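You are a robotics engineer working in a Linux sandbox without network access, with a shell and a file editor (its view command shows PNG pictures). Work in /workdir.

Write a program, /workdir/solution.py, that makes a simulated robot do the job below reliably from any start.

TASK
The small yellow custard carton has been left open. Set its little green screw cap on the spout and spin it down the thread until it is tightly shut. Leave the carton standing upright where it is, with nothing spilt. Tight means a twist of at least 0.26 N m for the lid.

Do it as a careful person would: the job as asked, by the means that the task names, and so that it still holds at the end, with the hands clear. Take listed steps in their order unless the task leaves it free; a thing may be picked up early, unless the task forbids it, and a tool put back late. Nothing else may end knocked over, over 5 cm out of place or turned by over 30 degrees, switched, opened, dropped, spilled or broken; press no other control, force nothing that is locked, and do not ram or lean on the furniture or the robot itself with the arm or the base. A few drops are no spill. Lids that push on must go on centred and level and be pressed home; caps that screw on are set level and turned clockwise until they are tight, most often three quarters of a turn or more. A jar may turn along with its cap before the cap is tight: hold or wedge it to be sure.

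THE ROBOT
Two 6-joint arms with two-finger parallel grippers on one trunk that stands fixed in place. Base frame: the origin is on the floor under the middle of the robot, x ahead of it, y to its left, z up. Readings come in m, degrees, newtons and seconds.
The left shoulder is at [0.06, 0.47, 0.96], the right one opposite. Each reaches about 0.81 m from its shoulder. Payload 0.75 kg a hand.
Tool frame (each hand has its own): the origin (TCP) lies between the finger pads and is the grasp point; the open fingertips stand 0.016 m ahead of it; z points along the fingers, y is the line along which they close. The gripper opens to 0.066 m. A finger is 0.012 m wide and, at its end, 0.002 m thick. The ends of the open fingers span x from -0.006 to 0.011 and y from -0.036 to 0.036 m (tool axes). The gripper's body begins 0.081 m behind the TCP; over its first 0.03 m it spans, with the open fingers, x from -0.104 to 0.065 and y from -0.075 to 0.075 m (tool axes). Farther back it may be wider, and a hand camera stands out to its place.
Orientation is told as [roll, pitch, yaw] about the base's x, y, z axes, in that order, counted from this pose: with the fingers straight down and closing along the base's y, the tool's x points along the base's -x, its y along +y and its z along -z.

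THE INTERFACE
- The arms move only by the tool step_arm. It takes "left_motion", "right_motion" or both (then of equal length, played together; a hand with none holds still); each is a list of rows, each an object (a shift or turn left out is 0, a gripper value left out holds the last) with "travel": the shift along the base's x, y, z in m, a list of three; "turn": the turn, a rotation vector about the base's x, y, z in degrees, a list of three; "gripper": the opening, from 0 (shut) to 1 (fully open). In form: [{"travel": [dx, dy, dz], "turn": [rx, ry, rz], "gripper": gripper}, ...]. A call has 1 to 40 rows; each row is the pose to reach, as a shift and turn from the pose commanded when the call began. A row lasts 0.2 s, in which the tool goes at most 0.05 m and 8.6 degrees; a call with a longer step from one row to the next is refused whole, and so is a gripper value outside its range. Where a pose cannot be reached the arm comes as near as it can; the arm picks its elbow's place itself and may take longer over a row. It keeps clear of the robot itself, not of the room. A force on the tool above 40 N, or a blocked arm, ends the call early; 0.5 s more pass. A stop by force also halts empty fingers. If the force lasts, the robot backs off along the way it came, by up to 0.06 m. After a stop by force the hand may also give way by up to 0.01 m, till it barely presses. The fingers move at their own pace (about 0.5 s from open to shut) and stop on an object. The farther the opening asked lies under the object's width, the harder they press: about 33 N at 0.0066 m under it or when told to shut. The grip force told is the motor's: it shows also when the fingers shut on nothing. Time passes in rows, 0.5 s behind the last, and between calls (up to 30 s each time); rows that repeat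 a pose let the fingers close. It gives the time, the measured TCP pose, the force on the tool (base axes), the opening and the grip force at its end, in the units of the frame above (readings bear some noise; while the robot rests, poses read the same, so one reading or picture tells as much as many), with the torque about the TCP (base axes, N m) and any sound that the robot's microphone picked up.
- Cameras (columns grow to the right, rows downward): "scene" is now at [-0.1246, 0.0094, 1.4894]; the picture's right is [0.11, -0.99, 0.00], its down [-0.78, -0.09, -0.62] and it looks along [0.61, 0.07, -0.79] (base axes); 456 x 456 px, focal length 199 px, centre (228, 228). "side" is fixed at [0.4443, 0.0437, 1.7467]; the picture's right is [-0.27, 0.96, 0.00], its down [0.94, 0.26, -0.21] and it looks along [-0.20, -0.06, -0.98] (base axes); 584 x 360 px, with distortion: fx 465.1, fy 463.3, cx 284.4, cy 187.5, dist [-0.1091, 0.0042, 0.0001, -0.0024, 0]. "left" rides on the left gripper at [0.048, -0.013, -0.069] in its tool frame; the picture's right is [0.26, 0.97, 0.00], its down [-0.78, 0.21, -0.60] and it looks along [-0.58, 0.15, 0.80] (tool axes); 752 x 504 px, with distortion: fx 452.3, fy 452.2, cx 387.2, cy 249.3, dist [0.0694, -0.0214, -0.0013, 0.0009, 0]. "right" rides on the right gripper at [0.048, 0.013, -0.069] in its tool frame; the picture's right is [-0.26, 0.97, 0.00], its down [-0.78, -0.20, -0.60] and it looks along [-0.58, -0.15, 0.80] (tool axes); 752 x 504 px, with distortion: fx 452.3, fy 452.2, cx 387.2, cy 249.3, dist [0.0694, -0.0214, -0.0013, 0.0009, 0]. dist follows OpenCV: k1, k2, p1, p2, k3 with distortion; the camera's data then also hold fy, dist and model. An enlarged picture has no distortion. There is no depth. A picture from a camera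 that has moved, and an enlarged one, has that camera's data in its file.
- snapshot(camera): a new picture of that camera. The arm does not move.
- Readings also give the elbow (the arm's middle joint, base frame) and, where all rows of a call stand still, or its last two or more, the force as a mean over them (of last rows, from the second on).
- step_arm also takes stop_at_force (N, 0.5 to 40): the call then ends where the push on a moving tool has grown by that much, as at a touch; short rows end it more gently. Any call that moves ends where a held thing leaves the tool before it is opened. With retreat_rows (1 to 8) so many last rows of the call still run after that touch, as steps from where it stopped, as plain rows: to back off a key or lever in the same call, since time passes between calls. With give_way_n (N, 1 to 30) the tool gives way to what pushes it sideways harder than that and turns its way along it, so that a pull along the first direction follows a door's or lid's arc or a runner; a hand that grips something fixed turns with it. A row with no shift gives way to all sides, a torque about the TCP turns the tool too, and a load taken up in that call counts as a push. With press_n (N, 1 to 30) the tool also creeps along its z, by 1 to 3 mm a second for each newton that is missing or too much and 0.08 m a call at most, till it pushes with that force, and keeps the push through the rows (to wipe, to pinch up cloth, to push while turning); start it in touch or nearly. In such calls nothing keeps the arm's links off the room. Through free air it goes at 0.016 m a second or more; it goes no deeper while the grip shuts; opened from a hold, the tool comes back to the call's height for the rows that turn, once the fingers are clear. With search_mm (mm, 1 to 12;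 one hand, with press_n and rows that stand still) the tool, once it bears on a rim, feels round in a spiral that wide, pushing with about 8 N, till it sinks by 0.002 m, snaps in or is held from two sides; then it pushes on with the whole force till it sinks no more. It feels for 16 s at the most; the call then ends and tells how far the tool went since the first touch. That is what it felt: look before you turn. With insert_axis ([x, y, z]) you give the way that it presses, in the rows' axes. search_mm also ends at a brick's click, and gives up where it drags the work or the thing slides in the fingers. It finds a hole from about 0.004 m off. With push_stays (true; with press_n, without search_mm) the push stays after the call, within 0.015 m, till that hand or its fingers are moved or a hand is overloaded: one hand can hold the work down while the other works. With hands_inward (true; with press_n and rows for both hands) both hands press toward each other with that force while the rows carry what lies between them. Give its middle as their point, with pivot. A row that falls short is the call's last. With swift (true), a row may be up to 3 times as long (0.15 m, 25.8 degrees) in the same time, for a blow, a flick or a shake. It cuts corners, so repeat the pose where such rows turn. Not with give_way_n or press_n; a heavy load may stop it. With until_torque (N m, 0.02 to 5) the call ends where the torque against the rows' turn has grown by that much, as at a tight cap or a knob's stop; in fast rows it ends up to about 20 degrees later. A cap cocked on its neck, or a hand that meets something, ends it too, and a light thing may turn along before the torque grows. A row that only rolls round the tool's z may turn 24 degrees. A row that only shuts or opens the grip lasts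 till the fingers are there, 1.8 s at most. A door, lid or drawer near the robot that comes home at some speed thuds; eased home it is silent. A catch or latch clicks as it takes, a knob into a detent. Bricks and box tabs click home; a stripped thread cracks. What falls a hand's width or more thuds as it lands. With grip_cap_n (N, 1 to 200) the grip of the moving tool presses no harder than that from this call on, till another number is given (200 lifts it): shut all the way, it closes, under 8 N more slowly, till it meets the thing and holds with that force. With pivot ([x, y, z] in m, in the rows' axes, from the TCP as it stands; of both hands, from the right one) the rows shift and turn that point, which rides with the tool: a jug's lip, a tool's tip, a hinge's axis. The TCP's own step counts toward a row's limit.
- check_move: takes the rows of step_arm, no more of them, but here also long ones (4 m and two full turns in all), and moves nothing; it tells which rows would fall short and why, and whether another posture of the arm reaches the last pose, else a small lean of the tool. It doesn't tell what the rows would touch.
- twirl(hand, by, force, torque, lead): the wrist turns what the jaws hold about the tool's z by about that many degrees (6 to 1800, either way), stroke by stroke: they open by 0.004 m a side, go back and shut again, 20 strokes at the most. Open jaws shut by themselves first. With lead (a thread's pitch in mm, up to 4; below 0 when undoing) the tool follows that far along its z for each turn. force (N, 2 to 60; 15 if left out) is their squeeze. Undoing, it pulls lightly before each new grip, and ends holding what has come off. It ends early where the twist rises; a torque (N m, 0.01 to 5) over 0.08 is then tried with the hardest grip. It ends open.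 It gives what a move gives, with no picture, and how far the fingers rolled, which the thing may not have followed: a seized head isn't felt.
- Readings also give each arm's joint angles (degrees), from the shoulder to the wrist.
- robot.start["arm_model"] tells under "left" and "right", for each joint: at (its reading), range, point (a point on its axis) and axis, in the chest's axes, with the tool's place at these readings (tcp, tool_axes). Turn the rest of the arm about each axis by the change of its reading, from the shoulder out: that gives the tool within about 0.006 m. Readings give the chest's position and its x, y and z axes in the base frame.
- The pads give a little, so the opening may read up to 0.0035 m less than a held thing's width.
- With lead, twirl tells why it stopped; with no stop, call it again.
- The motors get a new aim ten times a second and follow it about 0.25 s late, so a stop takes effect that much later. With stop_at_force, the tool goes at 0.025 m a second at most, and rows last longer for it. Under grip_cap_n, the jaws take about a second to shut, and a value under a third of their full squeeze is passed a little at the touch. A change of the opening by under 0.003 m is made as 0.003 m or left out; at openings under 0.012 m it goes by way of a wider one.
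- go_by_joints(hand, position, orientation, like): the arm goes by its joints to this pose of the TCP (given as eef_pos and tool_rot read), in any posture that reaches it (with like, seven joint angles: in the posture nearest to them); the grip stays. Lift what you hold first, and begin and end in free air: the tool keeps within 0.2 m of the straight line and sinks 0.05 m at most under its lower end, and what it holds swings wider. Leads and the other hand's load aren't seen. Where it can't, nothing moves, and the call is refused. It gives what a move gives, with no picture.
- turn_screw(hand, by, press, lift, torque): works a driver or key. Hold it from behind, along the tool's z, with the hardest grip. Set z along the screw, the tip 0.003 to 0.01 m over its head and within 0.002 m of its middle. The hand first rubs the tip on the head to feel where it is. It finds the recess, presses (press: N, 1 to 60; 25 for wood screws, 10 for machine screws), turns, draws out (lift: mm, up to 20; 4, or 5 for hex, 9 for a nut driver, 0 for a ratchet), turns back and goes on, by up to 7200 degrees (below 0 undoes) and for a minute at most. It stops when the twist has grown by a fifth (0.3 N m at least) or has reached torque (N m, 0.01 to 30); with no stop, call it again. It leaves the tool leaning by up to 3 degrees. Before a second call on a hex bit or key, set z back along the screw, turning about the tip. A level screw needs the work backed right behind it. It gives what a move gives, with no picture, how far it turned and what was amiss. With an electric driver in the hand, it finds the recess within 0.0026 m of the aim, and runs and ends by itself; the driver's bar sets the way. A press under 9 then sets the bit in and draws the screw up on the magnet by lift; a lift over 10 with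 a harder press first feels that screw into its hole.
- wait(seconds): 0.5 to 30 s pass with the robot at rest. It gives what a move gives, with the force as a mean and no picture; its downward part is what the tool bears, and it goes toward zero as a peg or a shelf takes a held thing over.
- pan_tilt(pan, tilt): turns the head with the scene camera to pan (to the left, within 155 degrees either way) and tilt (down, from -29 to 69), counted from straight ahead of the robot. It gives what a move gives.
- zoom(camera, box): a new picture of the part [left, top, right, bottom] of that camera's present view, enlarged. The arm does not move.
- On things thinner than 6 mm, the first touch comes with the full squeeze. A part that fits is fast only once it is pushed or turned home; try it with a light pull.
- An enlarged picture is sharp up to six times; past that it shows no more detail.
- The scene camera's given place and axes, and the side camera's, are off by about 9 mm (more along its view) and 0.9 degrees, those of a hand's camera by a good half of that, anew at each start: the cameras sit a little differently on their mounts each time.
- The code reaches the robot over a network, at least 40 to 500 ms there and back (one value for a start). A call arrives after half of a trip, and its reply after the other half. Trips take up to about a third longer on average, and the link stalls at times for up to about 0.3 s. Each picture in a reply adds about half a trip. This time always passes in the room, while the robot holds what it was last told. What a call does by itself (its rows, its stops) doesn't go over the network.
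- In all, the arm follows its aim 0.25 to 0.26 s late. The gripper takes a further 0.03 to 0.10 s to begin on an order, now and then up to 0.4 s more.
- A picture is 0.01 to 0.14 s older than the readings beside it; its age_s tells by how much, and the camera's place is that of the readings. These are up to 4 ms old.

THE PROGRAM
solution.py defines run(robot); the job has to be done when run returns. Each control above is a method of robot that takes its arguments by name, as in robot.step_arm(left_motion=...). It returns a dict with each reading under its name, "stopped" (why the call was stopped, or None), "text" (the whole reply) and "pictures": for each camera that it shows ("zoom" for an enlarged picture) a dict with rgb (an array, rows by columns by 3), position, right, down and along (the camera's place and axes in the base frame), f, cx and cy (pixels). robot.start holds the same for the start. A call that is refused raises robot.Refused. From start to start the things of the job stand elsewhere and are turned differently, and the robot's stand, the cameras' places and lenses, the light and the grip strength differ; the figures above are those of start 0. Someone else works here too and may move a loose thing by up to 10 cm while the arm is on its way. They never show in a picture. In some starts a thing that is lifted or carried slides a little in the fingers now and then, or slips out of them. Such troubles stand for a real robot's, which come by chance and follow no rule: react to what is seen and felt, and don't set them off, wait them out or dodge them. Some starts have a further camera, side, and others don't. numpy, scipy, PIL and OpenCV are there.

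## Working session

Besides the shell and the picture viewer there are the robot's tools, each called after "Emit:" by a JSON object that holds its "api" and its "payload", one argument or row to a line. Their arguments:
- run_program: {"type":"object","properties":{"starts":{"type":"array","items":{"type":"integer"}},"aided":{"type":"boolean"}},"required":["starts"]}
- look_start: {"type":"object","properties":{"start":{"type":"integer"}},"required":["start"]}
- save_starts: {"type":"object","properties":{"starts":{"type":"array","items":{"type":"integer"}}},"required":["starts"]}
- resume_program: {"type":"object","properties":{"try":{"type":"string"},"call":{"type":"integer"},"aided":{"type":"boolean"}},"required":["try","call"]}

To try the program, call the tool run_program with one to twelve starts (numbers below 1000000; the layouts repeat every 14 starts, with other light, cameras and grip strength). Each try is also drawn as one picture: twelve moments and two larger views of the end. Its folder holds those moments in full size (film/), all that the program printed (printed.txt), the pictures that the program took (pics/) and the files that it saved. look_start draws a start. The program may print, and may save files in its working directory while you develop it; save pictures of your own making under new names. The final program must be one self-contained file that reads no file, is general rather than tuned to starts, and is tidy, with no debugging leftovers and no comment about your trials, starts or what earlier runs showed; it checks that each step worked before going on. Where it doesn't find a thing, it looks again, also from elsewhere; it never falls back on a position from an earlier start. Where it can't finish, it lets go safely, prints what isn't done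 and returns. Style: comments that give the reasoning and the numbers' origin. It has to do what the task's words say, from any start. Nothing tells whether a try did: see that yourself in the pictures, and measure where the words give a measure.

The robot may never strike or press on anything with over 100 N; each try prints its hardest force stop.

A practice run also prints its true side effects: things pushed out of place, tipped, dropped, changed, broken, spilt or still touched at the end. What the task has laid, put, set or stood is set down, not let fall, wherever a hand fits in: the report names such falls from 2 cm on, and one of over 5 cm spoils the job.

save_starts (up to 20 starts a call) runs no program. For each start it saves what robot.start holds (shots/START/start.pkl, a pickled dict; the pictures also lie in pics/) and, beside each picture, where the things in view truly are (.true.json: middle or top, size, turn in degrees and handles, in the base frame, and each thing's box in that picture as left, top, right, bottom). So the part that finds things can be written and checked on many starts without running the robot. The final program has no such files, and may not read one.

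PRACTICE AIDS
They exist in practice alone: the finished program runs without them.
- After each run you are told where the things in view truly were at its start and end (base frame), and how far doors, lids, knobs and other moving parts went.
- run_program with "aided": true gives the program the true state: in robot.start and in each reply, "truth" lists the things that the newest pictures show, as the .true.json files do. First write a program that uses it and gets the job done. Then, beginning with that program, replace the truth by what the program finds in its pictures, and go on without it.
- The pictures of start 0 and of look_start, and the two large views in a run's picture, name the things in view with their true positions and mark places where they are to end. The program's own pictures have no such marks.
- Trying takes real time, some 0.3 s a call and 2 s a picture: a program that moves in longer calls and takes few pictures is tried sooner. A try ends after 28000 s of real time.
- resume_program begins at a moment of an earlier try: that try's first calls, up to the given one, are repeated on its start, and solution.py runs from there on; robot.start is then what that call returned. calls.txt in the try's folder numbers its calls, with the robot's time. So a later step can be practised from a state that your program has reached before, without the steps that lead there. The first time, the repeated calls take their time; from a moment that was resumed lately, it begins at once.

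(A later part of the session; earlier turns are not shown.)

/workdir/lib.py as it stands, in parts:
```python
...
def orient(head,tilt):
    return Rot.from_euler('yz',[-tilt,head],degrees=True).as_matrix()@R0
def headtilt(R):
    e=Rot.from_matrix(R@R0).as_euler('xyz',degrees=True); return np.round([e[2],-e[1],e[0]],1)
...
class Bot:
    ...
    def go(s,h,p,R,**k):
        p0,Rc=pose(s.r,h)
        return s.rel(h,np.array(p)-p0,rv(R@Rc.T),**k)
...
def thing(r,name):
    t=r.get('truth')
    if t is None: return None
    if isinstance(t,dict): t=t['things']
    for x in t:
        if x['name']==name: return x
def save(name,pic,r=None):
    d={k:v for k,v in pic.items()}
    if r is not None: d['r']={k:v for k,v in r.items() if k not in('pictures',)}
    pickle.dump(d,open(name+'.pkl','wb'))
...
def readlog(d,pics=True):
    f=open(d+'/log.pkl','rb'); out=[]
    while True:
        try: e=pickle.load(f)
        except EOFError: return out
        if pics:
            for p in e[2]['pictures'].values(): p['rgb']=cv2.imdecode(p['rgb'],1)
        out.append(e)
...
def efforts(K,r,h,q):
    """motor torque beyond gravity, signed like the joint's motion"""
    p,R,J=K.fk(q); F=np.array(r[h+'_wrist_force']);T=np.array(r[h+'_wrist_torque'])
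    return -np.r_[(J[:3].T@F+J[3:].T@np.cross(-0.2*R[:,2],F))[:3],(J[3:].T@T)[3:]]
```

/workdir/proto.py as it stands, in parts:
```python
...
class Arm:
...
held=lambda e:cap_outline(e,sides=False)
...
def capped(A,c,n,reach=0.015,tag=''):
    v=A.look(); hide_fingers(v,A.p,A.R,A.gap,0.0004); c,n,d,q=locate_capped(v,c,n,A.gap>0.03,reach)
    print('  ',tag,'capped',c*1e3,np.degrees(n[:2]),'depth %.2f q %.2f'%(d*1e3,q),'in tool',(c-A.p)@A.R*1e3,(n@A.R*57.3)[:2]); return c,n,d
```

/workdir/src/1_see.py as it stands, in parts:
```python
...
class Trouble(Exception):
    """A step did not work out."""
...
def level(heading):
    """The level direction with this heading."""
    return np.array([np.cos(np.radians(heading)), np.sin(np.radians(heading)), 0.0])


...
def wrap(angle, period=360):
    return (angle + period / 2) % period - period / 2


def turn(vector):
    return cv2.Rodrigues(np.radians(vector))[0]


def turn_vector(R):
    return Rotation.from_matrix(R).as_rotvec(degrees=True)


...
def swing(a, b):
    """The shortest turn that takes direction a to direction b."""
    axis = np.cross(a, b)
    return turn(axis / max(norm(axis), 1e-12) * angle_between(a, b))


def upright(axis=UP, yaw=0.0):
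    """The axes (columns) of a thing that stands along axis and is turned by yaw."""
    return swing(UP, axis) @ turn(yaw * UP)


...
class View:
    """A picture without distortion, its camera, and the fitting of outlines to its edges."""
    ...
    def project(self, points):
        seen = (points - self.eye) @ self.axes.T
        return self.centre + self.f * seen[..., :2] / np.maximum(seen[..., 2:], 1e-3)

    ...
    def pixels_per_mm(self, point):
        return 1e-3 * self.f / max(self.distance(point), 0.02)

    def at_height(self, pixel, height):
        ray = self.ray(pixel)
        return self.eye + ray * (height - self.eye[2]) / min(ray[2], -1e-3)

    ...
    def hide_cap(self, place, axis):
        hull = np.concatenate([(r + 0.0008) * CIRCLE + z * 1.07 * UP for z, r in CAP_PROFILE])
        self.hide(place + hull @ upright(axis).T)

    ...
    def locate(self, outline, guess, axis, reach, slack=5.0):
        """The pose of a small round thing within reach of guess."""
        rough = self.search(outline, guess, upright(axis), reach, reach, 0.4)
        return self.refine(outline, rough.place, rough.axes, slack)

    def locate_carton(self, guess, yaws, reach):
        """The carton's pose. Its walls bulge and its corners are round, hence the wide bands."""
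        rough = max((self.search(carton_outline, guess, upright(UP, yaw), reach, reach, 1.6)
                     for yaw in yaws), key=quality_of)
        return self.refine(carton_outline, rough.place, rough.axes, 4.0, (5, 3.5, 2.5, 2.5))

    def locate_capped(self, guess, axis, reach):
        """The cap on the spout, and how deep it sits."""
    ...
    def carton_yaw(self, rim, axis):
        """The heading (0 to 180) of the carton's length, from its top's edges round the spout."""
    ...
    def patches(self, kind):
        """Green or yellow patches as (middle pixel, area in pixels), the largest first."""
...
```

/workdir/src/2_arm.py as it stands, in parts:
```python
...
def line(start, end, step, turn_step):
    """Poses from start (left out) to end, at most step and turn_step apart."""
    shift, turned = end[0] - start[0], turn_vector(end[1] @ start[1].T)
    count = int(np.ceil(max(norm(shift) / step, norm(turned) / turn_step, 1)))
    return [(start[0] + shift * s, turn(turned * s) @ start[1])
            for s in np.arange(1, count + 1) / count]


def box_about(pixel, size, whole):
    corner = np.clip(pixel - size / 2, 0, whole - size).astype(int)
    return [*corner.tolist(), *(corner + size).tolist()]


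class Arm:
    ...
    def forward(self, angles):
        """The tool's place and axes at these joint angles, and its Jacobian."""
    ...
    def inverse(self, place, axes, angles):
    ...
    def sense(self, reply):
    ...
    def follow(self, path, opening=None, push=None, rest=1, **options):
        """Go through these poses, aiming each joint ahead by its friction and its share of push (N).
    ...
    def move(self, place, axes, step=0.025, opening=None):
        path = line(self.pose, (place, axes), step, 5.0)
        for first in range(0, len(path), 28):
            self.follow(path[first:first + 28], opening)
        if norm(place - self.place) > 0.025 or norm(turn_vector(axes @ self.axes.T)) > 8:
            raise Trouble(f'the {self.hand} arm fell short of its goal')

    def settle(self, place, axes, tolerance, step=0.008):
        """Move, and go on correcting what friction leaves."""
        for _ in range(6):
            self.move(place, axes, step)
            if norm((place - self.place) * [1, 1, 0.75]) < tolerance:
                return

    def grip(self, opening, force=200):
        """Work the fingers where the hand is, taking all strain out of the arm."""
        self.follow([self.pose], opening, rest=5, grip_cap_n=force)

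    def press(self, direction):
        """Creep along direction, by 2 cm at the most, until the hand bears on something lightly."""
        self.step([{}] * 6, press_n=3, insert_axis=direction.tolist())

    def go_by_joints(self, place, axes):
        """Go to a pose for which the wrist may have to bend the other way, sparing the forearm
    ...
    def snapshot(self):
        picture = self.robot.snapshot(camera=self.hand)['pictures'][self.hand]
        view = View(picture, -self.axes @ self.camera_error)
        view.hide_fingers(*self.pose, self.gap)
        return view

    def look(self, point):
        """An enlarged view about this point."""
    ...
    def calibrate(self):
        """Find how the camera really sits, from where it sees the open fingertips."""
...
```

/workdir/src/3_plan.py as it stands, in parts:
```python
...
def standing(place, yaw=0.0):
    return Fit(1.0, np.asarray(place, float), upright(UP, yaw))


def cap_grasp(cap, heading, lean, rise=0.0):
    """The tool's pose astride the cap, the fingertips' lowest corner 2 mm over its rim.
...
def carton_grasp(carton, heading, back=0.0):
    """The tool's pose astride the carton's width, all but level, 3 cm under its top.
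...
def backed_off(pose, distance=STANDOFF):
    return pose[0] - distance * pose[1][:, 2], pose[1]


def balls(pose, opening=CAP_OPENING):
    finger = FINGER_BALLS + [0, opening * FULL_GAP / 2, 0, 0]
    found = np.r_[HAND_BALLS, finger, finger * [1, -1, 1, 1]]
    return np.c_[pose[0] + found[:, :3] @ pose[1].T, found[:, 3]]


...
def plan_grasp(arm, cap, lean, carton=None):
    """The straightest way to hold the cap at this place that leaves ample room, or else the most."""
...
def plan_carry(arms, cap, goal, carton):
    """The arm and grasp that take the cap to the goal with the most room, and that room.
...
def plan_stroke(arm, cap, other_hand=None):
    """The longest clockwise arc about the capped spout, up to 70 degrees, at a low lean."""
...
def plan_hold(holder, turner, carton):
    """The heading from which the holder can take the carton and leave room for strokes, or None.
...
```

```bash
cd /workdir; cat > src/4_job.py <<'E'


# ---------------------------------------------------------------- the job

SURE = 0.55  # true fits of cap and spout reach 0.7 and more, false ones stay under 0.4
HOVER = 0.012  # this far over their grasp, the fingertips clear the cap


def in_work_area(place):
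    return 0.25 < place[0] < 0.72 and abs(place[1]) < 0.5


def across(vector, axis):
    return vector - axis * (vector @ axis)


class Job:
    def __init__(self, robot):
        self.robot = robot
        left, right = self.arms = [Arm(robot, 'left'), Arm(robot, 'right')]
        left.other, right.other = right, left
        self.carton = self.cap = None  # as the last survey found them
        self.carrier = self.held = self.lean = None  # the arm with the loose cap, and how it has it
        self.turner = self.holder = None
        self.capped = self.depth = self.yaw = None  # as the turning hand last saw them
        self.home = None  # the carton before any stroke, as that hand saw it

    # ------------------------------------------------------------ getting about

    def travel(self, arm, pose, opening=None):
        """Go to a pose by way of the free air over the carton."""
        self.rise(arm)
        arm.move(np.r_[pose[0][:2], max(pose[0][2], TRAVEL_HEIGHT)], pose[1], opening=opening)
        if pose[0][2] < TRAVEL_HEIGHT:
            self.check_carton_stayed()
            arm.move(*pose)

    def rise(self, arm):
        if arm.place[2] < TRAVEL_HEIGHT - 0.015:
            arm.move(*backed_off(arm.pose), step=0.012)
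        if arm.place[2] < TRAVEL_HEIGHT - 0.015:
            arm.move(np.r_[arm.place[:2], TRAVEL_HEIGHT], arm.axes)

    def park(self, arm, heading=-20):
        """Wait at the side, out of the head camera's way."""
        pose = np.array([0.3, 0.42 * arm.side, 1.12]), orient(heading * arm.side, 25)
        if arm is self.holder:
            arm.grip(1.0)
            arm.move(*backed_off(arm.pose, 0.06), step=0.012)
            arm.move(arm.place - 0.08 * arm.axes[:, 2] + 0.08 * UP, arm.axes)
            arm.go_by_joints(*pose)
            self.holder = None
        elif norm(pose[0] - arm.place) > 0.02 or norm(turn_vector(pose[1] @ arm.axes.T)) > 5:
            if arm is not self.carrier and arm.gap < 0.04:
                arm.grip(CAP_OPENING)
            self.rise(arm)
            arm.move(*pose, step=0.03)

    def clear_away(self):
        for arm in sorted(self.arms, key=lambda arm: arm is self.holder):
            self.park(arm)

    def get_ready(self):
        self.clear_away()
        for arm in self.arms:
            for heading in (-20, -45, 5, -65):  # the fingers need a light background
                self.park(arm, heading)
                if arm.calibrate():
                    break
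            else:
                raise Trouble(f'the {arm.hand} camera does not show its fingers')

    # ------------------------------------------------------------ finding things

    def overview(self, camera):
        return View(self.robot.snapshot(camera=camera)['pictures'][camera])

    def overviews(self):
        """Cameras to search with, each time from another point of view."""
        yield 'scene'
        if 'side' in self.robot.start['pictures']:
            yield 'side'
        self.robot.pan_tilt(pan=0, tilt=45)
        yield 'scene'
        for arm in self.arms:  # from the sides, the hands see behind the carton
            for heading in (-55, -80):
                arm.move(np.array([0.42, 0.3 * arm.side, 1.11]), orient(heading * arm.side, 15))
                yield arm.hand
            self.park(arm)

    def enlarged(self, camera, view, place):
        size = np.minimum(np.full(2, int(280 * view.pixels_per_mm(place))), view.size)
        box = box_about(view.project(place), size, view.size)
        return View(self.robot.zoom(camera=camera, box=box)['pictures']['zoom'])

    def find_carton(self, camera, view):
        tried = []
        for pixel, _ in view.patches(YELLOW):
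            middle = view.at_height(pixel, RIM_HEIGHT - 0.04)
            if in_work_area(middle) and len(tried) < 3 and all(norm(middle - t) > 0.06 for t in tried):
                tried.append(middle)
                close = self.enlarged(camera, view, middle)
                fit = close.locate_carton(middle + 0.04 * UP, range(0, 180, 12), 0.06)
                if fit.quality > 0.45:  # at this range, height tells the distance better than size
                    return standing(close.at_height(close.project(fit.place), RIM_HEIGHT), fit.yaw)
        return None

    def find_cap(self, camera, view):
        for pixel, area in view.patches(GREEN):
            height = RIM_HEIGHT - DOWN  # it may have come to lie on the carton
            if norm((view.at_height(pixel, height) - self.carton.place)[:2]) > 0.04:
                height = COUNTER
            place = view.at_height(pixel, height + CAP_HEIGHT / 2)
            if in_work_area(place) and area < (50 * view.pixels_per_mm(place)) ** 2:
                return standing(place - CAP_HEIGHT / 2 * UP)
        return None

    def survey(self, with_cap):
        self.clear_away()
        self.carton = self.cap = None
        for camera in self.overviews():
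            view = self.overview(camera)
            self.carton = self.carton or self.find_carton(camera, view)
            if self.carton and with_cap:
                self.cap = self.find_cap(camera, view)
            if self.carton and (self.cap or not with_cap):
                return
        raise Trouble('the cap is not in sight' if self.carton else 'the carton is not in sight')

    def check_carton_stayed(self):
        """The arm may hide the carton, but whatever shows of it must be in the old place."""
        view = self.overview('scene')
        for pixel, _ in view.patches(YELLOW)[:1]:
            shifts = [norm((view.at_height(pixel, height) - self.carton.place)[:2])
                      for height in np.linspace(COUNTER, RIM_HEIGHT, 8)]
            if 0.04 < min(shifts) < 0.2:
                raise Trouble('the carton has been moved')

    # ------------------------------------------------------------ setting the cap on

    def see_cap(self, arm, guess, reach):
        cap = arm.look(guess.place).locate(cap_outline, guess.place, guess.axis, reach)
        if cap.quality < SURE:
            raise Trouble('the cap is not where it was')
        return cap

    def see_held(self, view):
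        """The cap in the fingers, where it may have slid."""
        arm = self.carrier
        if abs(arm.gap - 2 * CAP_RADIUS) > 0.004:
            self.carrier = None
            raise Trouble('the cap is not in the fingers')
        cap = view.locate(cap_outline, *self.carried()[1:], 0.008)
        if cap.quality < SURE:
            raise Trouble('the cap does not show clearly in the fingers')
        self.held = (cap.place - arm.place) @ arm.axes, cap.axis @ arm.axes
        return cap

    def carried(self):
        place, axes = self.carrier.pose
        return 1.0, place + axes @ self.held[0], axes @ self.held[1]

    def pick(self, arm, grasp):
        def pose(rise=0.0):
            return cap_grasp(cap, grasp.heading, grasp.lean, rise)

        cap = self.cap
        self.travel(arm, backed_off(pose()), CAP_OPENING)
        cap = self.see_cap(arm, cap, 0.035)
        arm.settle(*pose(HOVER), 0.003, step=0.012)
        cap = self.see_cap(arm, cap, 0.012)
        for _ in range(3):
            arm.settle(*pose(), 0.001)
            cap = self.see_cap(arm, cap, 0.008)
            if norm(pose()[0] - arm.place) < 0.0018:
                break
        else:
            raise Trouble('the fingers do not get round the cap')
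        arm.grip(0.0)
        self.carrier, self.lean = arm, grasp.lean
        self.held = (cap.place - arm.place) @ arm.axes, cap.axis @ arm.axes
        arm.move(arm.place + 0.015 * UP, arm.axes, step=0.008)
        self.see_held(arm.look(cap.place + 0.015 * UP))

    def carrying_pose(self, goal, rise, heading=None):
        """The tool's pose that has the held cap square over goal."""
        axes = self.carrier.axes if heading is None else orient(heading, self.lean)
        axes = swing(axes @ self.held[1], goal.axis) @ axes
        return goal.place + rise * goal.axis - axes @ self.held[0], axes

    def set_down(self, spot):
        arm = self.carrier
        heading = plan_grasp(arm, spot, self.lean, self.carton).heading
        self.travel(arm, backed_off(self.carrying_pose(spot, 0.0, heading)))
        arm.settle(*self.carrying_pose(spot, 0.014), 0.003, step=0.012)
        for _ in range(2):
            arm.press(-UP)
        arm.grip(CAP_OPENING)
        self.carrier = None

    def free_spots(self):
        """Places on the counter before and beside the carton."""
        spots = [np.r_[self.carton.place[:2], COUNTER] + distance * level(heading)
                 for distance in (0.14, 0.18) for heading in (180, 210, 150, 240, 120, 270)]
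        return [standing(spot) for spot in spots if spot[0] > 0.345 and abs(spot[1]) < 0.25]

    def fetch_cap(self):
        self.survey(with_cap=True)
        margin, arm, grasp = plan_carry(self.arms, self.cap, self.carton, self.carton)
        if margin < 0.02:
            # The arm that reaches the spout finds the carton in its way: bring the cap round first.
            plans = [(plan_carry(self.arms, self.cap, spot, self.carton),
                      plan_carry(self.arms, spot, self.carton, self.carton)[0], spot)
                     for spot in self.free_spots()]
            there, onward, spot = max(plans, key=lambda plan: min(plan[0][0], plan[1]))
            if min(there[0], onward) > margin + 0.005:
                self.pick(*there[1:])
                self.set_down(spot)
                self.survey(with_cap=True)
                margin, arm, grasp = plan_carry(self.arms, self.cap, self.carton, self.carton)
        if margin < 0.005:
            raise Trouble('no arm can take the cap to the spout')
        self.pick(arm, grasp)

    def see_over_spout(self, spout, reach):
        view = self.carrier.look((spout.place + self.carried()[1]) / 2)
        cap = self.see_held(view)
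        view.hide_cap(cap.place, cap.axis)
        spout = view.locate(spout_outline, spout.place, spout.axis, reach)
        if spout.quality < SURE:
            raise Trouble('the spout is not where it was')
        return cap, spout

    def seat_cap(self):
        """Half a millimetre is all the play that the cap has on the spout; a cap that misses
        rests on the rim and tips when it is let go."""
        arm, spout = self.carrier, self.carton
        heading = plan_grasp(arm, spout, self.lean).heading
        self.travel(arm, backed_off(self.carrying_pose(spout, 0.0, heading)))
        _, spout = self.see_over_spout(spout, 0.035)
        arm.move(*self.carrying_pose(spout, 0.016), step=0.012)
        _, spout = self.see_over_spout(spout, 0.012)
        for rise in [0.008] + [0.0045] * 16:
            arm.move(*self.carrying_pose(spout, rise), step=0.005)
            cap, spout = self.see_over_spout(spout, 0.008)
            miss = cap.place - spout.place
            if norm(across(miss, spout.axis)) > 0.00055 or miss @ spout.axis > 0.007:
                continue
            arm.press(-spout.axis)
            _, place, axis = self.carried()
            cap, depth = arm.look(place).locate_capped(place, axis, 0.006)
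            if cap.quality > SURE and depth > SEATED - 0.0012:
                arm.grip(CAP_OPENING)
                self.carrier = None
                self.turner, self.capped = arm, cap
                return heading
            arm.move(arm.place + 0.008 * spout.axis, arm.axes, step=0.005)
        raise Trouble('the cap does not go onto the spout')

    def put_cap_on(self):
        if self.carrier and abs(self.carrier.gap - 2 * CAP_RADIUS) < 0.004:
            self.survey(with_cap=False)
        else:
            self.carrier = None
            self.fetch_cap()
        heading = self.seat_cap()
        self.hover(heading, self.lean)
        if self.depth < SEATED - 0.0012:
            raise Trouble('the cap did not stay level on the spout')
        print(f'The cap sits {1e3 * self.depth:.1f} mm deep on the spout.')

    # ------------------------------------------------------------ screwing it down

    def see_capped(self, reach):
        for _ in range(2):
            view = self.turner.look(self.capped.place)
            cap, depth = view.locate_capped(self.capped.place, self.capped.axis, reach)
            if cap.quality > SURE:
                self.capped, self.depth = cap, depth
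                return view
            reach *= 1.5
        raise Trouble('the cap does not show on the spout')

    def hover(self, heading, lean):
        """Bring the open fingers over the cap from this side, and measure cap and carton."""
        arm = self.turner
        low = HOVER - (arm.place - cap_grasp(self.capped, heading, lean)[0]) @ self.capped.axis
        if low > 0.005:
            arm.move(arm.place + low * self.capped.axis, arm.axes, step=0.006)
        arm.settle(*cap_grasp(self.capped, heading, lean, HOVER), 0.003)
        view = self.see_capped(0.012)
        cap = self.capped
        view.hide_cap(cap.place, cap.axis)
        yaw = view.carton_yaw(cap.place + self.depth * cap.axis, cap.axis)
        self.yaw = yaw if self.yaw is None else self.yaw + wrap(yaw - self.yaw, 180)
        return cap

    def come_to_cap(self):
        """Bring the nearer arm over the capped spout."""
        arm = min(self.arms, key=lambda arm: norm(self.carton.place - arm.shoulder))
        if arm is not self.turner or norm(arm.place - self.capped.place) > 0.06:
            self.survey(with_cap=False)
            self.turner, self.capped = arm, self.carton
            heading, _, lean = self.next_stroke()
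            heading = plan_grasp(arm, self.capped, lean).heading
            self.travel(arm, backed_off(cap_grasp(self.capped, heading, lean)), CAP_OPENING)
            self.see_capped(0.035)
            self.hover(heading, lean)
        self.home = self.home or standing(self.capped.place, self.yaw)

    def next_stroke(self):
        stroke = plan_stroke(self.turner, self.capped, self.holder and balls(self.holder.pose, 1.0))
        if not stroke:
            raise Trouble('there is no room to turn the cap')
        return stroke

    def turn_cap(self, first, last, lean, press):
        """One stroke from heading first to heading last.

        The arm's error changes with the heading, so the cap is measured from both ends of the arc.
        """
        arm = self.turner
        end = self.hover(last, lean)
        start = self.hover(first, lean)
        for _ in range(3):
            arm.settle(*cap_grasp(self.capped, first, lean, -0.0005), 0.001)
            self.see_capped(0.006)
            if norm(cap_grasp(self.capped, first, lean, -0.0005)[0] - arm.place) < 0.0018:
                break
        arm.grip(0.0)
        if abs(arm.gap - 2 * CAP_RADIUS) > 0.003:
            raise Trouble('the fingers missed the cap')
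        frames = line((start.place, upright(start.axis)), (end.place, upright(end.axis, last - first)), 1, 4)
        place, axes = (arm.place - start.place) @ upright(start.axis), upright(start.axis).T @ arm.axes
        arm.follow([(p + R @ place, R @ axes) for p, R in frames], push=-press * start.axis, rest=2)
        twist = arm.efforts[5] / np.cos(np.radians(lean))
        arm.follow([arm.pose], push=np.zeros(3), rest=0)
        arm.grip(CAP_OPENING)
        self.capped = end
        self.hover(last, lean)
        return twist

    def hold_carton(self, heading):
        arm, carton = self.turner.other, standing(self.capped.place + self.depth * UP, self.yaw)
        askew = wrap(heading - carton.yaw, 180)
        first, last, lean = plan_stroke(self.turner, carton, balls(carton_grasp(carton, heading), 1.0))
        self.hover(last if self.turner.side > 0 else first, lean)
        arm.grip(1.0)
        place, axes = carton_grasp(carton, heading, 0.16)
        self.holder = arm
        arm.go_by_joints(place + 0.08 * UP, axes)
        for back, reach in ((0.11, 0.03), (0.065, 0.015)):
            arm.settle(*carton_grasp(carton, heading, back), 0.003, step=0.015)
            carton = arm.snapshot().locate_carton(carton.place, [carton.yaw], reach)
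            if carton.quality < 0.5:
                raise Trouble('the carton does not show to the holding hand')
        arm.settle(*carton_grasp(carton, heading, 0.03), 0.0015)
        arm.settle(*carton_grasp(carton, heading), 0.002)
        arm.grip(0.0, force=20)
        if abs(arm.gap - 2 * CARTON_HALF[1]) > 0.008:
            raise Trouble('the fingers missed the carton')

    def tighten(self):
        self.come_to_cap()
        turned = 0
        for _ in range(14):
            if not self.holder:
                carton = standing(self.capped.place + self.depth * UP, self.yaw)
                heading = plan_hold(self.turner.other, self.turner, carton)
                if heading is not None:
                    self.hold_carton(heading)
            first, last, lean = self.next_stroke()
            if not self.holder:
                last = max(last, first - 55)
            yaw = self.yaw
            twist = self.turn_cap(first, last, lean, 5)
            turned += first - last + self.yaw - yaw
            print(f'Turned by {turned:.0f} degrees: {1e3 * self.depth:.1f} mm deep, twist {twist:.2f} N m.')
            if self.holder and turned > 380:
                return
        raise Trouble('the cap does not get tight')

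    def put_back(self):
        if self.holder:
            self.park(self.holder)
        self.come_to_cap()
        for _ in range(5):
            first, last, lean = self.next_stroke()
            self.hover(last, lean)
            askew = self.home.yaw - self.yaw
            if abs(askew) < 8:
                self.clear_away()
                return
            if askew > 0:
                self.turn_cap(last, min(first, last + askew), lean, 0)
            else:
                self.turn_cap(min(first, last - askew), last, lean, 0)
        raise Trouble('the carton does not turn back')


def run(robot):
    job = Job(robot)
    steps = ((job.get_ready, 'Nothing is done.'),
             (job.put_cap_on, 'The cap is not on the spout.'),
             (job.tighten, 'The cap is on, but not known to be tight.'),
             (job.put_back, 'The cap is tight, but the carton does not stand as it stood.'))
    for step, undone in steps:
        for _ in range(2):
            try:
                step()
                break
            except (Trouble, robot.Refused) as trouble:
                print(f'Trying again: {trouble}.')
        else:
            job.clear_away()
            print(undone)
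            return
    print('The carton is tightly shut.')
E
cat > src/9_dev.py <<'E'


# ---- development wrapper
import sys, time, pickle as _pk
sys.path.insert(0, '/workdir')
import lib as _lib
np.set_printoptions(precision=1, suppress=True, linewidth=200)
_T = open('trace.txt', 'w')
_S = {'n': 0, 'truth': ''}
def _t(*a):
    print(_S['n'], *a, file=_T); _T.flush()
_print = print
def print(*a, **k):
    _print(*a, **k)
    if 'file' not in k: _print(_S['n'], '>>>', *a, file=_T); _T.flush()
class _Log(_lib.Logged):
    def _put(s, name, k, r):
        super()._put(name, k, r); _S['n'] += name != 'start'
        if r.get('truth') is not None:
            _S['truth'] = ' '.join('%s %s y%d t%d' % (x['name'][:3], np.round(np.array(x['centre']) * 1e3).astype(int), x['yaw'], x['tilt']) if x else '-' for x in (_lib.thing(r, 'lid'), _lib.thing(r, 'custard carton')))
def _wrapfit(name):
    f = getattr(View, name)
    def g(self, *a, **k):
        _S['d'] = _S.get('d', 0) + 1
        r = f(self, *a, **k); _S['d'] -= 1
        if not _S['d']:
            if name == 'carton_yaw': _t('    yaw %.0f' % r)
            else:
                fit = r if isinstance(r, Fit) else r[0]
                _t('   ', getattr(a[0], '__name__', name)[:13], 'q%.2f' % fit.quality, fit.place * 1e3, fit.axis[:2] * 57.3, 'yaw %.0f' % fit.yaw if 'carton' in name else '', '' if fit is r else 'depth %.1f' % (r[1] * 1e3), _S['truth'])
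        return r
    setattr(View, name, g)
for _n in ('locate', 'locate_carton', 'locate_capped', 'carton_yaw'): _wrapfit(_n)
def _wraparm(name):
    f = getattr(Arm, name)
    def g(self, *a, **k):
        _S['a'] = _S.get('a', 0) + 1
        try: return f(self, *a, **k)
        finally:
            _S['a'] -= 1
            if not _S['a']:
                _t(' ', self.hand[0].upper(), name, self.place * 1e3, _lib.headtilt(self.axes).round().astype(int), ('err %s' % ((self.place - a[0]) * 1e3)) if name in ('move', 'settle') else 'gap %.1f eff %s %.2f %s' % (self.gap * 1e3, self.efforts[:5], self.efforts[5], _S['truth']))
    setattr(Arm, name, g)
for _n in ('move', 'settle', 'grip', 'press', 'go_by_joints', 'follow'): _wraparm(_n)
def _wrapjob(name):
    f = getattr(Job, name)
    def g(self, *a, **k):
        _t('==', name, *[np.round(x) if isinstance(x, (float, np.floating, int)) else getattr(x, 'hand', x) for x in a if not isinstance(x, Fit)]); return f(self, *a, **k)
    setattr(Job, name, g)
for _n in ('survey', 'pick', 'set_down', 'seat_cap', 'turn_cap', 'hold_carton', 'put_back'): _wrapjob(_n)
_run = run
def run(robot):
    _run(_Log(robot))
E
cat > build.sh <<'E'
#!/bin/bash
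cd /workdir
if [ "$1" = final ]; then cat src/[1-4]_*.py > solution.py; else cat src/[1-4]_*.py src/9_dev.py > solution.py; fi
python3 -m py_compile solution.py && wc -l solution.py
E
chmod +x build.sh; cp solution.py exp014.py; ./build.sh
```

```text
1219 solution.py
```

Emit:
{"api": "run_program", "payload": {
  "starts": [2],
  "aided": true
}}

```text
start 2: the program ran to its end; ended at 91 s after 93 calls; force stops 0; side effects: passata carton/cap is still touched; picture: runs/015_start2/film.png
truly, at the start (base frame, m): custard carton middle [0.439, 0.1, 0.956], turned 89.0 degrees; lid middle [0.41, -0.05, 0.895], turned 90.0 degrees; mug middle [0.609, 0.063, 1.294], turned -122.0 degrees; soup bowl middle [0.664, -0.107, 1.281], turned -89.0 degrees; fruit bowl middle [0.55, 0.5, 0.932], turned 90.0 degrees; apple middle [0.66, -0.1, 0.923], turned -170.0 degrees; apple middle [0.66, 0.0, 0.92], turned 140.0 degrees
truly, at the end (base frame, m): custard carton middle [0.439, 0.1, 0.956], turned 89.0 degrees; lid middle [0.297, 0.422, 1.115], turned 78.0 degrees; fruit bowl middle [0.55, 0.5, 0.932], turned 90.0 degrees; mug middle [0.613, 0.395, 1.294], turned -120.0 degrees; mug middle [0.61, 0.231, 1.294], turned -129.0 degrees; soup bowl middle [0.668, -0.308, 1.281], turned -90.0 degrees
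truly, parts that move: dresser top drawer slides from 0 (shut) to 300 (open) mm: 0 at the start, 0 to 0 on the way, 0 at the end; dresser third drawer slides from 0 (shut) to 300 (open) mm: 0 at the start, 0 to 0 on the way, 0 at the end
Trying again: the cap does not go onto the spout.
Trying again: the spout is not where it was.
The cap is not on the spout.
```

```bash
cd /workdir; cut -c1-170 runs/015_start2/trace.txt | head -70; tail -12 runs/015_start2/trace.txt | cut -c1-170; wc -l src/*
```

```text
1   L move [ 295.9  418.7 1122.6] [-20  26   1] err [-4.1 -1.3  2.6]
2   R move [ 298.1 -424.2 1129.6] [20 26  1] err [-1.9 -4.2  9.6]
4 == survey
6     locate_carton q0.67 [ 432.5  103.1 1018.8] [-4.8 -1.5] yaw 93  - cus [439 100 956] y89 t0
6 == pick left Grasp(room=0.03, heading=np.float64(-15.799393282651018), lean=45)
7   L move [ 369.6  -30.5 1070. ] [-16  44   1] err [ 2.7  0.9 -8. ]
9   L move [365.9 -27.8 943.3] [-16  45   0] err [-1.   3.6 -1. ]
10     cap_outline q0.94 [420.2 -45.4 891.6] [-0.6  0.5]   lid [410 -50 895] y90 t0 cus [439 100 956] y89 t0
12   L settle [413.4 -43.  924. ] [-15  46  -1] err [ 1.4 -0.1  1.5]
13     cap_outline q0.96 [417.6 -47.5 890.7] [-0.4  0.4]   lid [410 -50 895] y90 t0 cus [439 100 956] y89 t0
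19   L settle [409.8 -45.7 910.6] [-16  46   0] err [ 0.2 -0.5  1. ]
20     cap_outline q0.92 [418.2 -47.4 891.5] [-0.8  0.4]   lid [410 -50 895] y90 t0 cus [439 100 956] y89 t0
21   L grip [410.5 -45.5 911.8] [-15  46   0] gap 26.2 eff [ 0.6  1.2 -1.6  0.1  0.4] 0.02 lid [410 -50 897] y90 t0 cus [439 100 956] y89 t0
22   L move [410.7 -46.6 928.4] [-15  46  -1] err [ 0.2 -1.1  1.6]
23     cap_outline q1.00 [417.9 -48.5 909.1] [-0.1  0.5]   lid [411 -51 914] y90 t0 cus [439 100 956] y89 t0
23 == seat_cap
24   L move [375.9 -37.1 966.3] [-15  46  -1] err [-0.3 -0.4  3. ]
25   L move [ 376.1  -38.8 1072.2] [-15  46   0] err [ 0.2 -1.7 -5.8]
26   L move [ 394.8  133.1 1082.8] [-44  46  -2] err [-2.3  0.4  4.8]
28   L move [ 398.2  133.3 1076.7] [-45  45   0] err [ 1.1  0.6 -0.7]
29     cap_outline q0.94 [ 403.7  128.3 1057.2] [-0.2  0. ]   lid [ 400  128 1068] y59 t3 cus [439 100 956] y89 t0
29     spout_outline q0.76 [ 440.6  103.1 1015.1] [ 2.9 -0.9]   lid [ 400  128 1068] y59 t3 cus [439 100 956] y89 t0
30   L move [ 437.9  108.2 1051.7] [-44  43  -2] err [0.8 0.6 0.8]
31     cap_outline q0.98 [ 442.2  103.5 1032.2] [ 2.9 -0.9]   lid [ 440  103 1043] y59 t0 cus [439 100 956] y89 t0
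31     spout_outline q0.74 [ 439.9  101.1 1017.5] [ 3.1 -0.9]   lid [ 440  103 1043] y59 t0 cus [439 100 956] y89 t0
32   L move [ 437.9  105.9 1044.7] [-44  42  -2] err [ 1.8  0.3 -0.4]
33     cap_outline q0.98 [ 441.9  101.6 1024.9] [ 3.4 -1.4]   lid [ 440  101 1036] y59 t1 cus [439 100 956] y89 t0
33     spout_outline q0.69 [ 440.4  100.8 1017.4] [ 3.1 -1. ]   lid [ 440  101 1036] y59 t1 cus [439 100 956] y89 t0
34   L move [ 437.1  106.9 1041.7] [-43  43  -2] err [0.6 1.6 0.1]
35     cap_outline q0.87 [ 441.6  102.5 1022.2] [ 3.  -1.1]   lid [ 440  102 1034] y59 t0 cus [439 100 956] y89 t0
35     spout_outline q0.73 [ 440.9  100.7 1017. ] [ 3.2 -1. ]   lid [ 440  102 1034] y59 t0 cus [439 100 956] y89 t0
36   L move [ 437.1  104.2 1042.5] [-43  43  -3] err [ 0.4 -0.9  1.4]
37     cap_outline q0.96 [ 441.6   99.5 1022.9] [ 2.9 -0.2]   lid [ 439   99 1034] y59 t1 cus [439 100 956] y89 t0
37     spout_outline q0.68 [ 440.6  100.9 1017.5] [ 3.1 -0.9]   lid [ 439   99 1034] y59 t1 cus [439 100 956] y89 t0
38   L move [ 435.9  105.7 1041.2] [-44  42  -2] err [-0.6  0.4 -0.5]
39     cap_outline q0.80 [ 440.1  101.3 1021.8] [ 3.1 -1.4]   lid [ 438  101 1033] y59 t1 cus [439 100 956] y89 t0
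39     spout_outline q0.70 [ 440.7  100.8 1017.4] [ 3.2 -1. ]   lid [ 438  101 1033] y59 t1 cus [439 100 956] y89 t0
40   L move [ 435.9  104.5 1038.9] [-44  42  -3] err [-0.9 -0.8 -2.4]
41     cap_outline q0.79 [ 439.9   99.8 1018.8] [ 3.1 -0.2]   lid [ 438   99 1030] y59 t1 cus [439 100 956] y89 t0
41     spout_outline q0.56 [ 441.1  100.3 1016.8] [ 3.2 -1. ]   lid [ 438   99 1030] y59 t1 cus [439 100 956] y89 t0
42   L move [ 437.7  103.7 1040.1] [-44  41  -2] err [ 0.3 -1.  -1.4]
43     cap_outline q0.64 [ 444.2   96.7 1019.1] [ 2.2 -2.9]   lid [ 440   98 1031] y59 t2 cus [439 100 956] y89 t0
43     spout_outline q0.66 [ 440.9  100.8 1017.3] [ 3.2 -1.1]   lid [ 440   98 1031] y59 t2 cus [439 100 956] y89 t0
44   L move [ 434.5  108.1 1045.4] [-42  42  -4] err [-0.5 -0.3  2.7]
45     cap_outline q0.96 [ 438.2  103.4 1025.7] [ 4.6 -0.3]   lid [ 437  103 1037] y59 t2 cus [439 100 956] y89 t0
45     spout_outline q0.70 [ 440.3  100.8 1016.9] [ 3.3 -1.1]   lid [ 437  103 1037] y59 t2 cus [439 100 956] y89 t0
46   L move [ 436.4  106.  1038.6] [-44  42  -3] err [ 0.   0.8 -2.5]
47     cap_outline q0.98 [ 440.6  101.5 1019. ] [ 3.5 -1.2]   lid [ 439  101 1030] y59 t1 cus [439 100 956] y89 t0
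47     spout_outline q0.57 [ 441.3  100.2 1017.1] [ 3.2 -1.1]   lid [ 439  101 1030] y59 t1 cus [439 100 956] y89 t0
48   L move [ 437.   104.8 1041.1] [-44  42  -2] err [-0.2  0.2 -0. ]
49     cap_outline q0.82 [ 441.   100.4 1021.5] [ 3.2 -1.8]   lid [ 439  100 1033] y59 t1 cus [439 100 956] y89 t0
49     spout_outline q0.72 [ 440.5  100.8 1017.5] [ 3.1 -1. ]   lid [ 439  100 1033] y59 t1 cus [439 100 956] y89 t0
50   L press [ 438.9  101.5 1036.6] [-44  44  -2] gap 26.0 eff [-0.2  3.2  4.   0.1 -0.4] 0.08 lid [ 441   97 1029] y58 t1 cus [439  99 957] y89 t0
51     locate_capped q0.50 [ 443.1   97.3 1017.3] [ 3.4 -2.1]  depth 8.7 lid [ 441   97 1029] y58 t1 cus [439  99 957] y89 t0
52   L move [ 439.4  102.2 1052.2] [-44  44  -2] err [0.1 0.8 7.6]
53   L move [ 435.1  106.3 1041.9] [-44  42  -3] err [-1.6  0.8  0.4]
54     cap_outline q0.89 [ 439.   102.1 1022.4] [ 4.7 -2.6]   lid [ 437  101 1033] y58 t2 cus [439 100 956] y89 t0
54     spout_outline q0.72 [ 440.5  100.6 1017.3] [ 3.2 -1. ]   lid [ 437  101 1033] y58 t2 cus [439 100 956] y89 t0
55   L move [ 435.2  106.1 1045.2] [-44  45  -3] err [-1.1  0.9  4.2]
56     cap_outline q1.00 [ 439.8  100.8 1026.1] [ 2.8 -0.2]   lid [ 438  101 1038] y58 t1 cus [439 100 956] y89 t0
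56     spout_outline q0.72 [ 439.9  100.4 1016.8] [ 3.3 -0.8]   lid [ 438  101 1038] y58 t1 cus [439 100 956] y89 t0
57   L move [ 436.1  106.1 1040.5] [-44  44  -2] err [0.4 0.7 0. ]
58     cap_outline q0.64 [ 442.8   98.8 1020.1] [ 1.3 -1.1]   lid [ 439  101 1032] y58 t1 cus [439 100 956] y89 t0
58     spout_outline q0.66 [ 440.4  100.3 1017.2] [ 3.3 -1. ]   lid [ 439  101 1032] y58 t1 cus [439 100 956] y89 t0
59   L move [ 434.2  107.  1042.4] [-43  43  -5] err [-0.4 -0.6  0.1]
60     cap_outline q0.87 [ 438.1  102.2 1023. ] [ 5.1 -0.9]   lid [ 437  102 1034] y58 t2 cus [439 100 956] y89 t0
60     spout_outline q0.68 [ 440.1  100.5 1016.9] [ 3.3 -1. ]   lid [ 437  102 1034] y58 t2 cus [439 100 956] y89 t0
61   L move [ 435.6  105.3 1040.5] [-44  44  -3] err [-0.2  0.1 -0.2]
62     cap_outline q0.87 [ 440.1  100.4 1021.1] [ 3.4 -1. ]   lid [ 438  100 1033] y58 t1 cus [439 100 956] y89 t0
62     spout_outline q0.66 [ 440.4  100.2 1017. ] [ 3.3 -0.9]   lid [ 438  100 1033] y58 t1 cus [439 100 956] y89 t0
87     cap_outline q0.84 [ 441.6   99.  1020.1] [ 3.7 -1.3]   lid [ 440   99 1031] y59 t1 cus [439 100 956] y89 t0
87     spout_outline q0.69 [ 440.5  100.2 1017.2] [ 3.3 -1. ]   lid [ 440   99 1031] y59 t1 cus [439 100 956] y89 t0
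88   L move [ 436.5  104.  1042.4] [-44  44  -3] err [ 0.2 -0.9  1.4]
89     cap_outline q0.96 [ 441.    99.2 1022.8] [ 3.1 -0.6]   lid [ 439   99 1034] y59 t0 cus [439 100 956] y89 t0
89     spout_outline q0.67 [ 440.2  100.3 1017. ] [ 3.3 -0.9]   lid [ 439   99 1034] y59 t0 cus [439 100 956] y89 t0
90   L move [ 435.6  107.3 1038.1] [-44  44  -2] err [-0.5  2.4 -3.1]
91     cap_outline q0.96 [ 439.5  102.5 1018.7] [ 3.6 -1.7]   lid [ 438  102 1030] y58 t1 cus [439 100 956] y89 t0
91     spout_outline q0.53 [ 441.2   99.4 1016.7] [ 3.2 -0.9]   lid [ 438  102 1030] y58 t1 cus [439 100 956] y89 t0
91 >>> Trying again: the spout is not where it was.
92   L move [ 412.6  132.3 1076.9] [-44  44  -3] err [ 0.3 -0.5  2.7]
93   L move [ 297.7  424.1 1129.6] [-20  26   0] err [-2.3  4.1  9.6]
93 >>> The cap is not on the spout.
  414 src/1_see.py
  181 src/2_arm.py
  153 src/3_plan.py
  418 src/4_job.py
   53 src/9_dev.py
 1219 total
```

```bash
cd /workdir; cat > replay.py <<'E'
import lib,sys,numpy as np
def load(run):
    src=open(run+'/solution.py').read().split('# ---- development wrapper')[0]
    g={}; exec(src,g); return g
class Fake:
    class Refused(Exception): pass
    def __init__(s,run):
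        s.L=lib.readlog(run); s.start=s.L[0][2]; s.i=0
    def __getattr__(s,name):
        def f(**k):
            s.i+=1; n,kk,r=s.L[s.i]; assert n==name,(n,name,s.i); return r
        return f
E
cat > an18.py <<'E'
from replay import *
np.set_printoptions(precision=2,suppress=True,linewidth=220)
run='runs/015_start2'; g=load(run); F=Fake(run); A=g['Arm']; old=A.step
def step(self,rows,aim=None,**o):
    q0,a0=self.angles.copy(),self.aim.copy(); loc=sys._getframe(1).f_locals
    old(self,rows,aim,**o)
    if 'goal' in loc and 29<F.i<66:
        d=np.degrees; J=self.forward(self.angles)[2]
        print(F.i,'want',d(loc['goal']-q0)[:5],'err',d(self.angles-loc['goal'])[:5],'eff',self.efforts[:5],'felt-aim',d(self.angles+self.efforts*g['GIVE']-loc['goal']-loc['lead'])[:5])
A.step=step
g['run'](F)
E
python3 an18.py
```

```text
30 want [-1.94 10.43 -9.1   4.    1.63] err [-0.17 -0.1   0.1   0.29 -0.26] eff [-0.14  1.79 -2.26  0.11  0.32] felt-aim [-0.1  -0.1   0.04  0.31 -0.29]
32 want [ 0.42  0.39  0.71 -0.25 -0.94] err [-0.17  0.43 -0.73 -0.03  0.84] eff [ 0.3   1.54  1.69 -0.11 -0.35] felt-aim [-0.2   0.31 -0.69 -0.06  0.85]
34 want [ 0.18 -0.19  1.09  0.   -1.42] err [-0.17 -0.21  0.35  0.06 -0.32] eff [ 0.14 -2.74  2.05  0.02 -0.35] felt-aim [-0.33  0.04  0.02  0.09  0.19]
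36 want [ 0.16  0.23 -0.22  0.09  0.  ] err [-0.03 -0.11  0.14  0.4  -0.55] eff [-0.07  1.33 -1.2   0.1   0.32] felt-aim [-0.29 -0.32  0.34  0.42 -0.32]
38 want [ 0.08  0.   -0.24 -0.64  0.84] err [-0.04  0.01  0.1   0.21  0.1 ] eff [ 0.42 -0.58 -2.67 -0.07  0.33] felt-aim [-0.09 -0.25 -0.06  0.23 -0.08]
40 want [-0.17  0.08  0.    0.65 -0.25] err [ 0.1   0.28 -0.16  0.09  0.37] eff [-0.45  1.65 -1.13  0.09 -0.19] felt-aim [ 0.09  0.21 -0.44  0.1   0.5 ]
42 want [ 0.    0.31 -1.19 -0.73  1.47] err [ 0.01  0.27 -0.14  0.2  -0.01] eff [-0.56  1.14 -2.5  -0.12  0.34] felt-aim [-0.13 -0.03 -0.26  0.16 -0.03]
44 want [-0.95 -1.22  1.4   3.45 -0.5 ] err [ 0.11 -0.18 -0.23 -0.28  0.28] eff [-0.5  -2.53  2.29  0.08 -0.28] felt-aim [ 0.09  0.17 -0.04 -0.3   0.34]
46 want [ 0.68  0.6   0.19 -2.37 -1.33] err [-0.1   0.12  0.18  0.12  0.04] eff [ 0.24  2.41  1.9  -0.06 -0.42] felt-aim [-0.14  0.39  0.06  0.16  0.14]
48 want [ 0.13  0.1  -0.53 -0.39  0.18] err [ 0.24 -0.02 -0.05 -1.08  0.15] eff [ 0.44  1.21 -2.66 -0.08  0.33] felt-aim [ 0.2  -0.32 -0.21 -1.01  0.12]
52 want [ 0.   -0.24 -1.23 -0.14  1.48] err [-0.17 -0.64 -0.31  0.28  0.26] eff [ 0.39 -3.11 -2.51 -0.07  0.34] felt-aim [-0.07 -0.55 -0.44  0.31  0.24]
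53 want [-0.24  0.19  1.15  0.82  0.19] err [-0.07 -0.21  0.06  0.48  0.49] eff [-0.32  1.62  1.95  0.13 -0.17] felt-aim [-0.05 -0.29  0.17  0.54  0.12]
55 want [ 0.   -0.48  1.85  0.65 -3.58] err [-0.1  -0.59  0.19  0.46 -0.04] eff [ 0.25 -2.47  2.14  0.09 -0.38] felt-aim [-0.03 -0.22  0.34  0.46 -0.05]
57 want [ 0.07  0.62 -0.27 -0.35  0.4 ] err [ 0.01 -0.03  0.02 -0.46  0.02] eff [ 0.62  1.96 -2.27 -0.09  0.15] felt-aim [ 0.06  0.04 -0.05 -0.45 -0.13]
59 want [-0.54  0.   -0.96  2.05  2.33] err [ 0.07  0.05 -0.02  0.02  0.  ] eff [-0.72 -0.6  -2.35  0.13  0.34] felt-aim [ 0.   -0.22 -0.07  0.06 -0.02]
61 want [ 0.5   0.    0.84 -1.81 -2.24] err [ 0.06 -0.02  0.11 -0.21 -0.1 ] eff [ 0.55 -0.31  1.81 -0.08 -0.4 ] felt-aim [ 0.09 -0.16  0.18 -0.19 -0.12]
65 want [ 0.   -0.28 -1.2  -0.24  1.48] err [ 0.   -0.52 -0.06  0.16  0.42] eff [ 0.35 -3.6  -2.78 -0.06  0.34] felt-aim [ 0.09 -0.66 -0.26  0.2   0.39]
Trying again: the cap does not go onto the spout.
Trying again: the spout is not where it was.
The cap is not on the spout.
```

```bash
cd /workdir; cat > an19.py <<'E'
from replay import *
np.set_printoptions(precision=2,suppress=True,linewidth=220)
run='runs/015_start2'; g=load(run); F=Fake(run); A=g['Arm'](F,'left'); turn=g['turn']
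p,R=A.pose; q=A.angles; d=np.degrees; out=[]; qp=q
for i,(n,k,r) in enumerate(F.L):
    if n=='step_arm' and 'left_motion' in k:
        if 'press_n' in k: break
        row=k['left_motion'][-1]; p=p+row['travel']; R=turn(row['turn'])@R
        A.sense(r); q=A.inverse(p,R,A.angles)
        out.append(np.r_[d(q-A.angles),A.efforts,d(A.angles-qp)])
        if i>10: print(i,'moved',d(A.angles-qp)[:5],'cmd-q',d(q-A.angles),'eff',A.efforts[:5])
        qp=A.angles
o=np.array(out)[5:]
for j in range(5):
    X=np.c_[o[:,6+j],np.ones(len(o))]; c=np.linalg.lstsq(X,o[:,j],rcond=None)[0]; print(j,c,'res',np.std(X@c-o[:,j]))
E
python3 an19.py
```

```text
11 moved [-3.66  8.1  -9.77  1.02 -1.8 ] cmd-q [-0.48 -0.43 -0.2   0.51 -1.12 -0.39] eff [-0.3   1.7  -0.48  0.09 -0.34]
12 moved [-0.57 -0.5   0.45  0.28 -0.23] cmd-q [-0.38 -2.58  0.4   0.39 -1.14 -0.25] eff [-0.33 -3.72  1.29  0.11 -0.27]
14 moved [ 0.15  0.55  1.95 -1.79 -1.71] cmd-q [ 0.05  0.24 -0.61  0.84 -0.35 -0.78] eff [ 0.29  3.02  2.41 -0.14 -0.36]
15 moved [ 0.22  0.7  -1.39  0.57  1.  ] cmd-q [ 0.14  0.19 -0.82  0.97 -0.45 -0.5 ] eff [ 0.69  3.96 -1.08  0.07  0.32]
16 moved [ 0.16  0.03 -0.38  0.82  0.13] cmd-q [ 0.06 -2.74  0.11  0.41 -1.07 -0.09] eff [-0.18 -3.44 -0.94 -0.12 -0.19]
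17 moved [-0.04 -0.07 -0.06  0.12 -0.03] cmd-q [-0.2  -2.79  0.64 -0.36 -1.29  0.26] eff [ 0.42 -3.05 -1.96 -0.15  0.35]
18 moved [-0.02 -0.04  0.59 -0.98 -0.58] cmd-q [-0.14 -1.32  0.72 -0.2  -0.99  0.19] eff [-0.2  -0.04  2.05 -0.14 -0.4 ]
19 moved [ 0.02  0.03 -0.22  0.01  0.46] cmd-q [-0.14 -1.34 -0.04  0.49 -0.76  0.  ] eff [ 0.17  0.64 -1.74 -0.09  0.25]
21 moved [-0.03 -0.02 -0.16 -0.04  0.19] cmd-q [-0.12 -1.43  0.5   0.4  -1.11 -0.1 ] eff [ 0.61  1.17 -1.62  0.08  0.36]
22 moved [ 0.   -0.99 -1.53  1.62  1.62] cmd-q [-0.2  -3.02  0.2   0.31 -0.89 -0.08] eff [ 0.03 -4.53 -2.58  0.08  0.31]
24 moved [ 3.25 -6.91  4.83  0.08  3.7 ] cmd-q [-0.19 -2.83  0.93  0.53 -1.02  0.05] eff [ 0.79 -4.07  1.15  0.18  0.34]
25 moved [ -0.02  -1.66 -17.78   7.67  14.81] cmd-q [-0.36 -0.61 -0.08  0.66 -0.66 -0.3 ] eff [-0.27  1.22 -2.14  0.12  0.36]
26 moved [-24.38 -35.27  47.85  39.63 -32.12] cmd-q [-0.87 -1.33 -0.52  1.91  0.33 -2.04] eff [-0.37 -2.1   2.36  0.09 -0.42]
28 moved [ 0.03  0.82 -0.04 -1.37 -0.18] cmd-q [-0.48  0.14 -0.18  1.57 -0.07 -1.83] eff [ 0.48  2.03  1.49 -0.05 -0.38]
30 moved [-2.11 10.33 -8.99  4.28  1.37] cmd-q [-0.53  0.3  -1.33  1.31  0.93 -1.26] eff [-0.14  1.79 -2.26  0.11  0.32]
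32 moved [ 0.25  0.81 -0.03 -0.28 -0.1 ] cmd-q [-0.22 -0.17  0.4   1.1  -0.41 -1.18] eff [ 0.3   1.54  1.69 -0.11 -0.35]
34 moved [ 0.   -0.4   1.43  0.06 -1.74] cmd-q [-0.06 -1.91 -0.    1.23 -0.07 -1.18] eff [ 0.14 -2.74  2.05  0.02 -0.35]
36 moved [ 0.12  0.12 -0.07  0.49 -0.55] cmd-q [-0.01  0.23 -1.08  0.94  0.81 -0.98] eff [-0.07  1.33 -1.2   0.1   0.32]
38 moved [ 0.04  0.01 -0.14 -0.43  0.94] cmd-q [ 0.02 -0.55 -1.21  0.71  0.72 -0.64] eff [ 0.42 -0.58 -2.67 -0.07  0.33]
40 moved [-0.07  0.36 -0.16  0.75  0.12] cmd-q [-0.34  0.06 -0.38  0.99 -0.2  -0.91] eff [-0.45  1.65 -1.13  0.09 -0.19]
42 moved [ 0.01  0.58 -1.33 -0.53  1.45] cmd-q [-0.18 -0.01 -0.74  0.56  0.5  -0.64] eff [-0.56  1.14 -2.5  -0.12  0.34]
44 moved [-0.84 -1.4   1.17  3.17 -0.22] cmd-q [-0.34 -1.81  0.29  1.22 -0.26 -0.88] eff [-0.5  -2.53  2.29  0.08 -0.28]
46 moved [ 0.58  0.72  0.36 -2.24 -1.3 ] cmd-q [ 0.04  0.06  0.19  0.74 -0.33 -0.97] eff [ 0.24  2.41  1.9  -0.06 -0.42]
48 moved [ 0.37  0.08 -0.57 -1.47  0.33] cmd-q [-0.2   0.11 -0.74  1.8   0.16 -1.64] eff [ 0.44  1.21 -2.66 -0.08  0.33]
0 [ 0.23 -0.22] res 0.20667559595885235
1 [ 0.44 -0.93] res 0.44296263372428973
2 [ 0.12 -0.13] res 0.583446060993121
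3 [1.54 0.83] res 0.5309870954060656
4 [ 0.07 -0.3 ] res 0.6432691460054932
```

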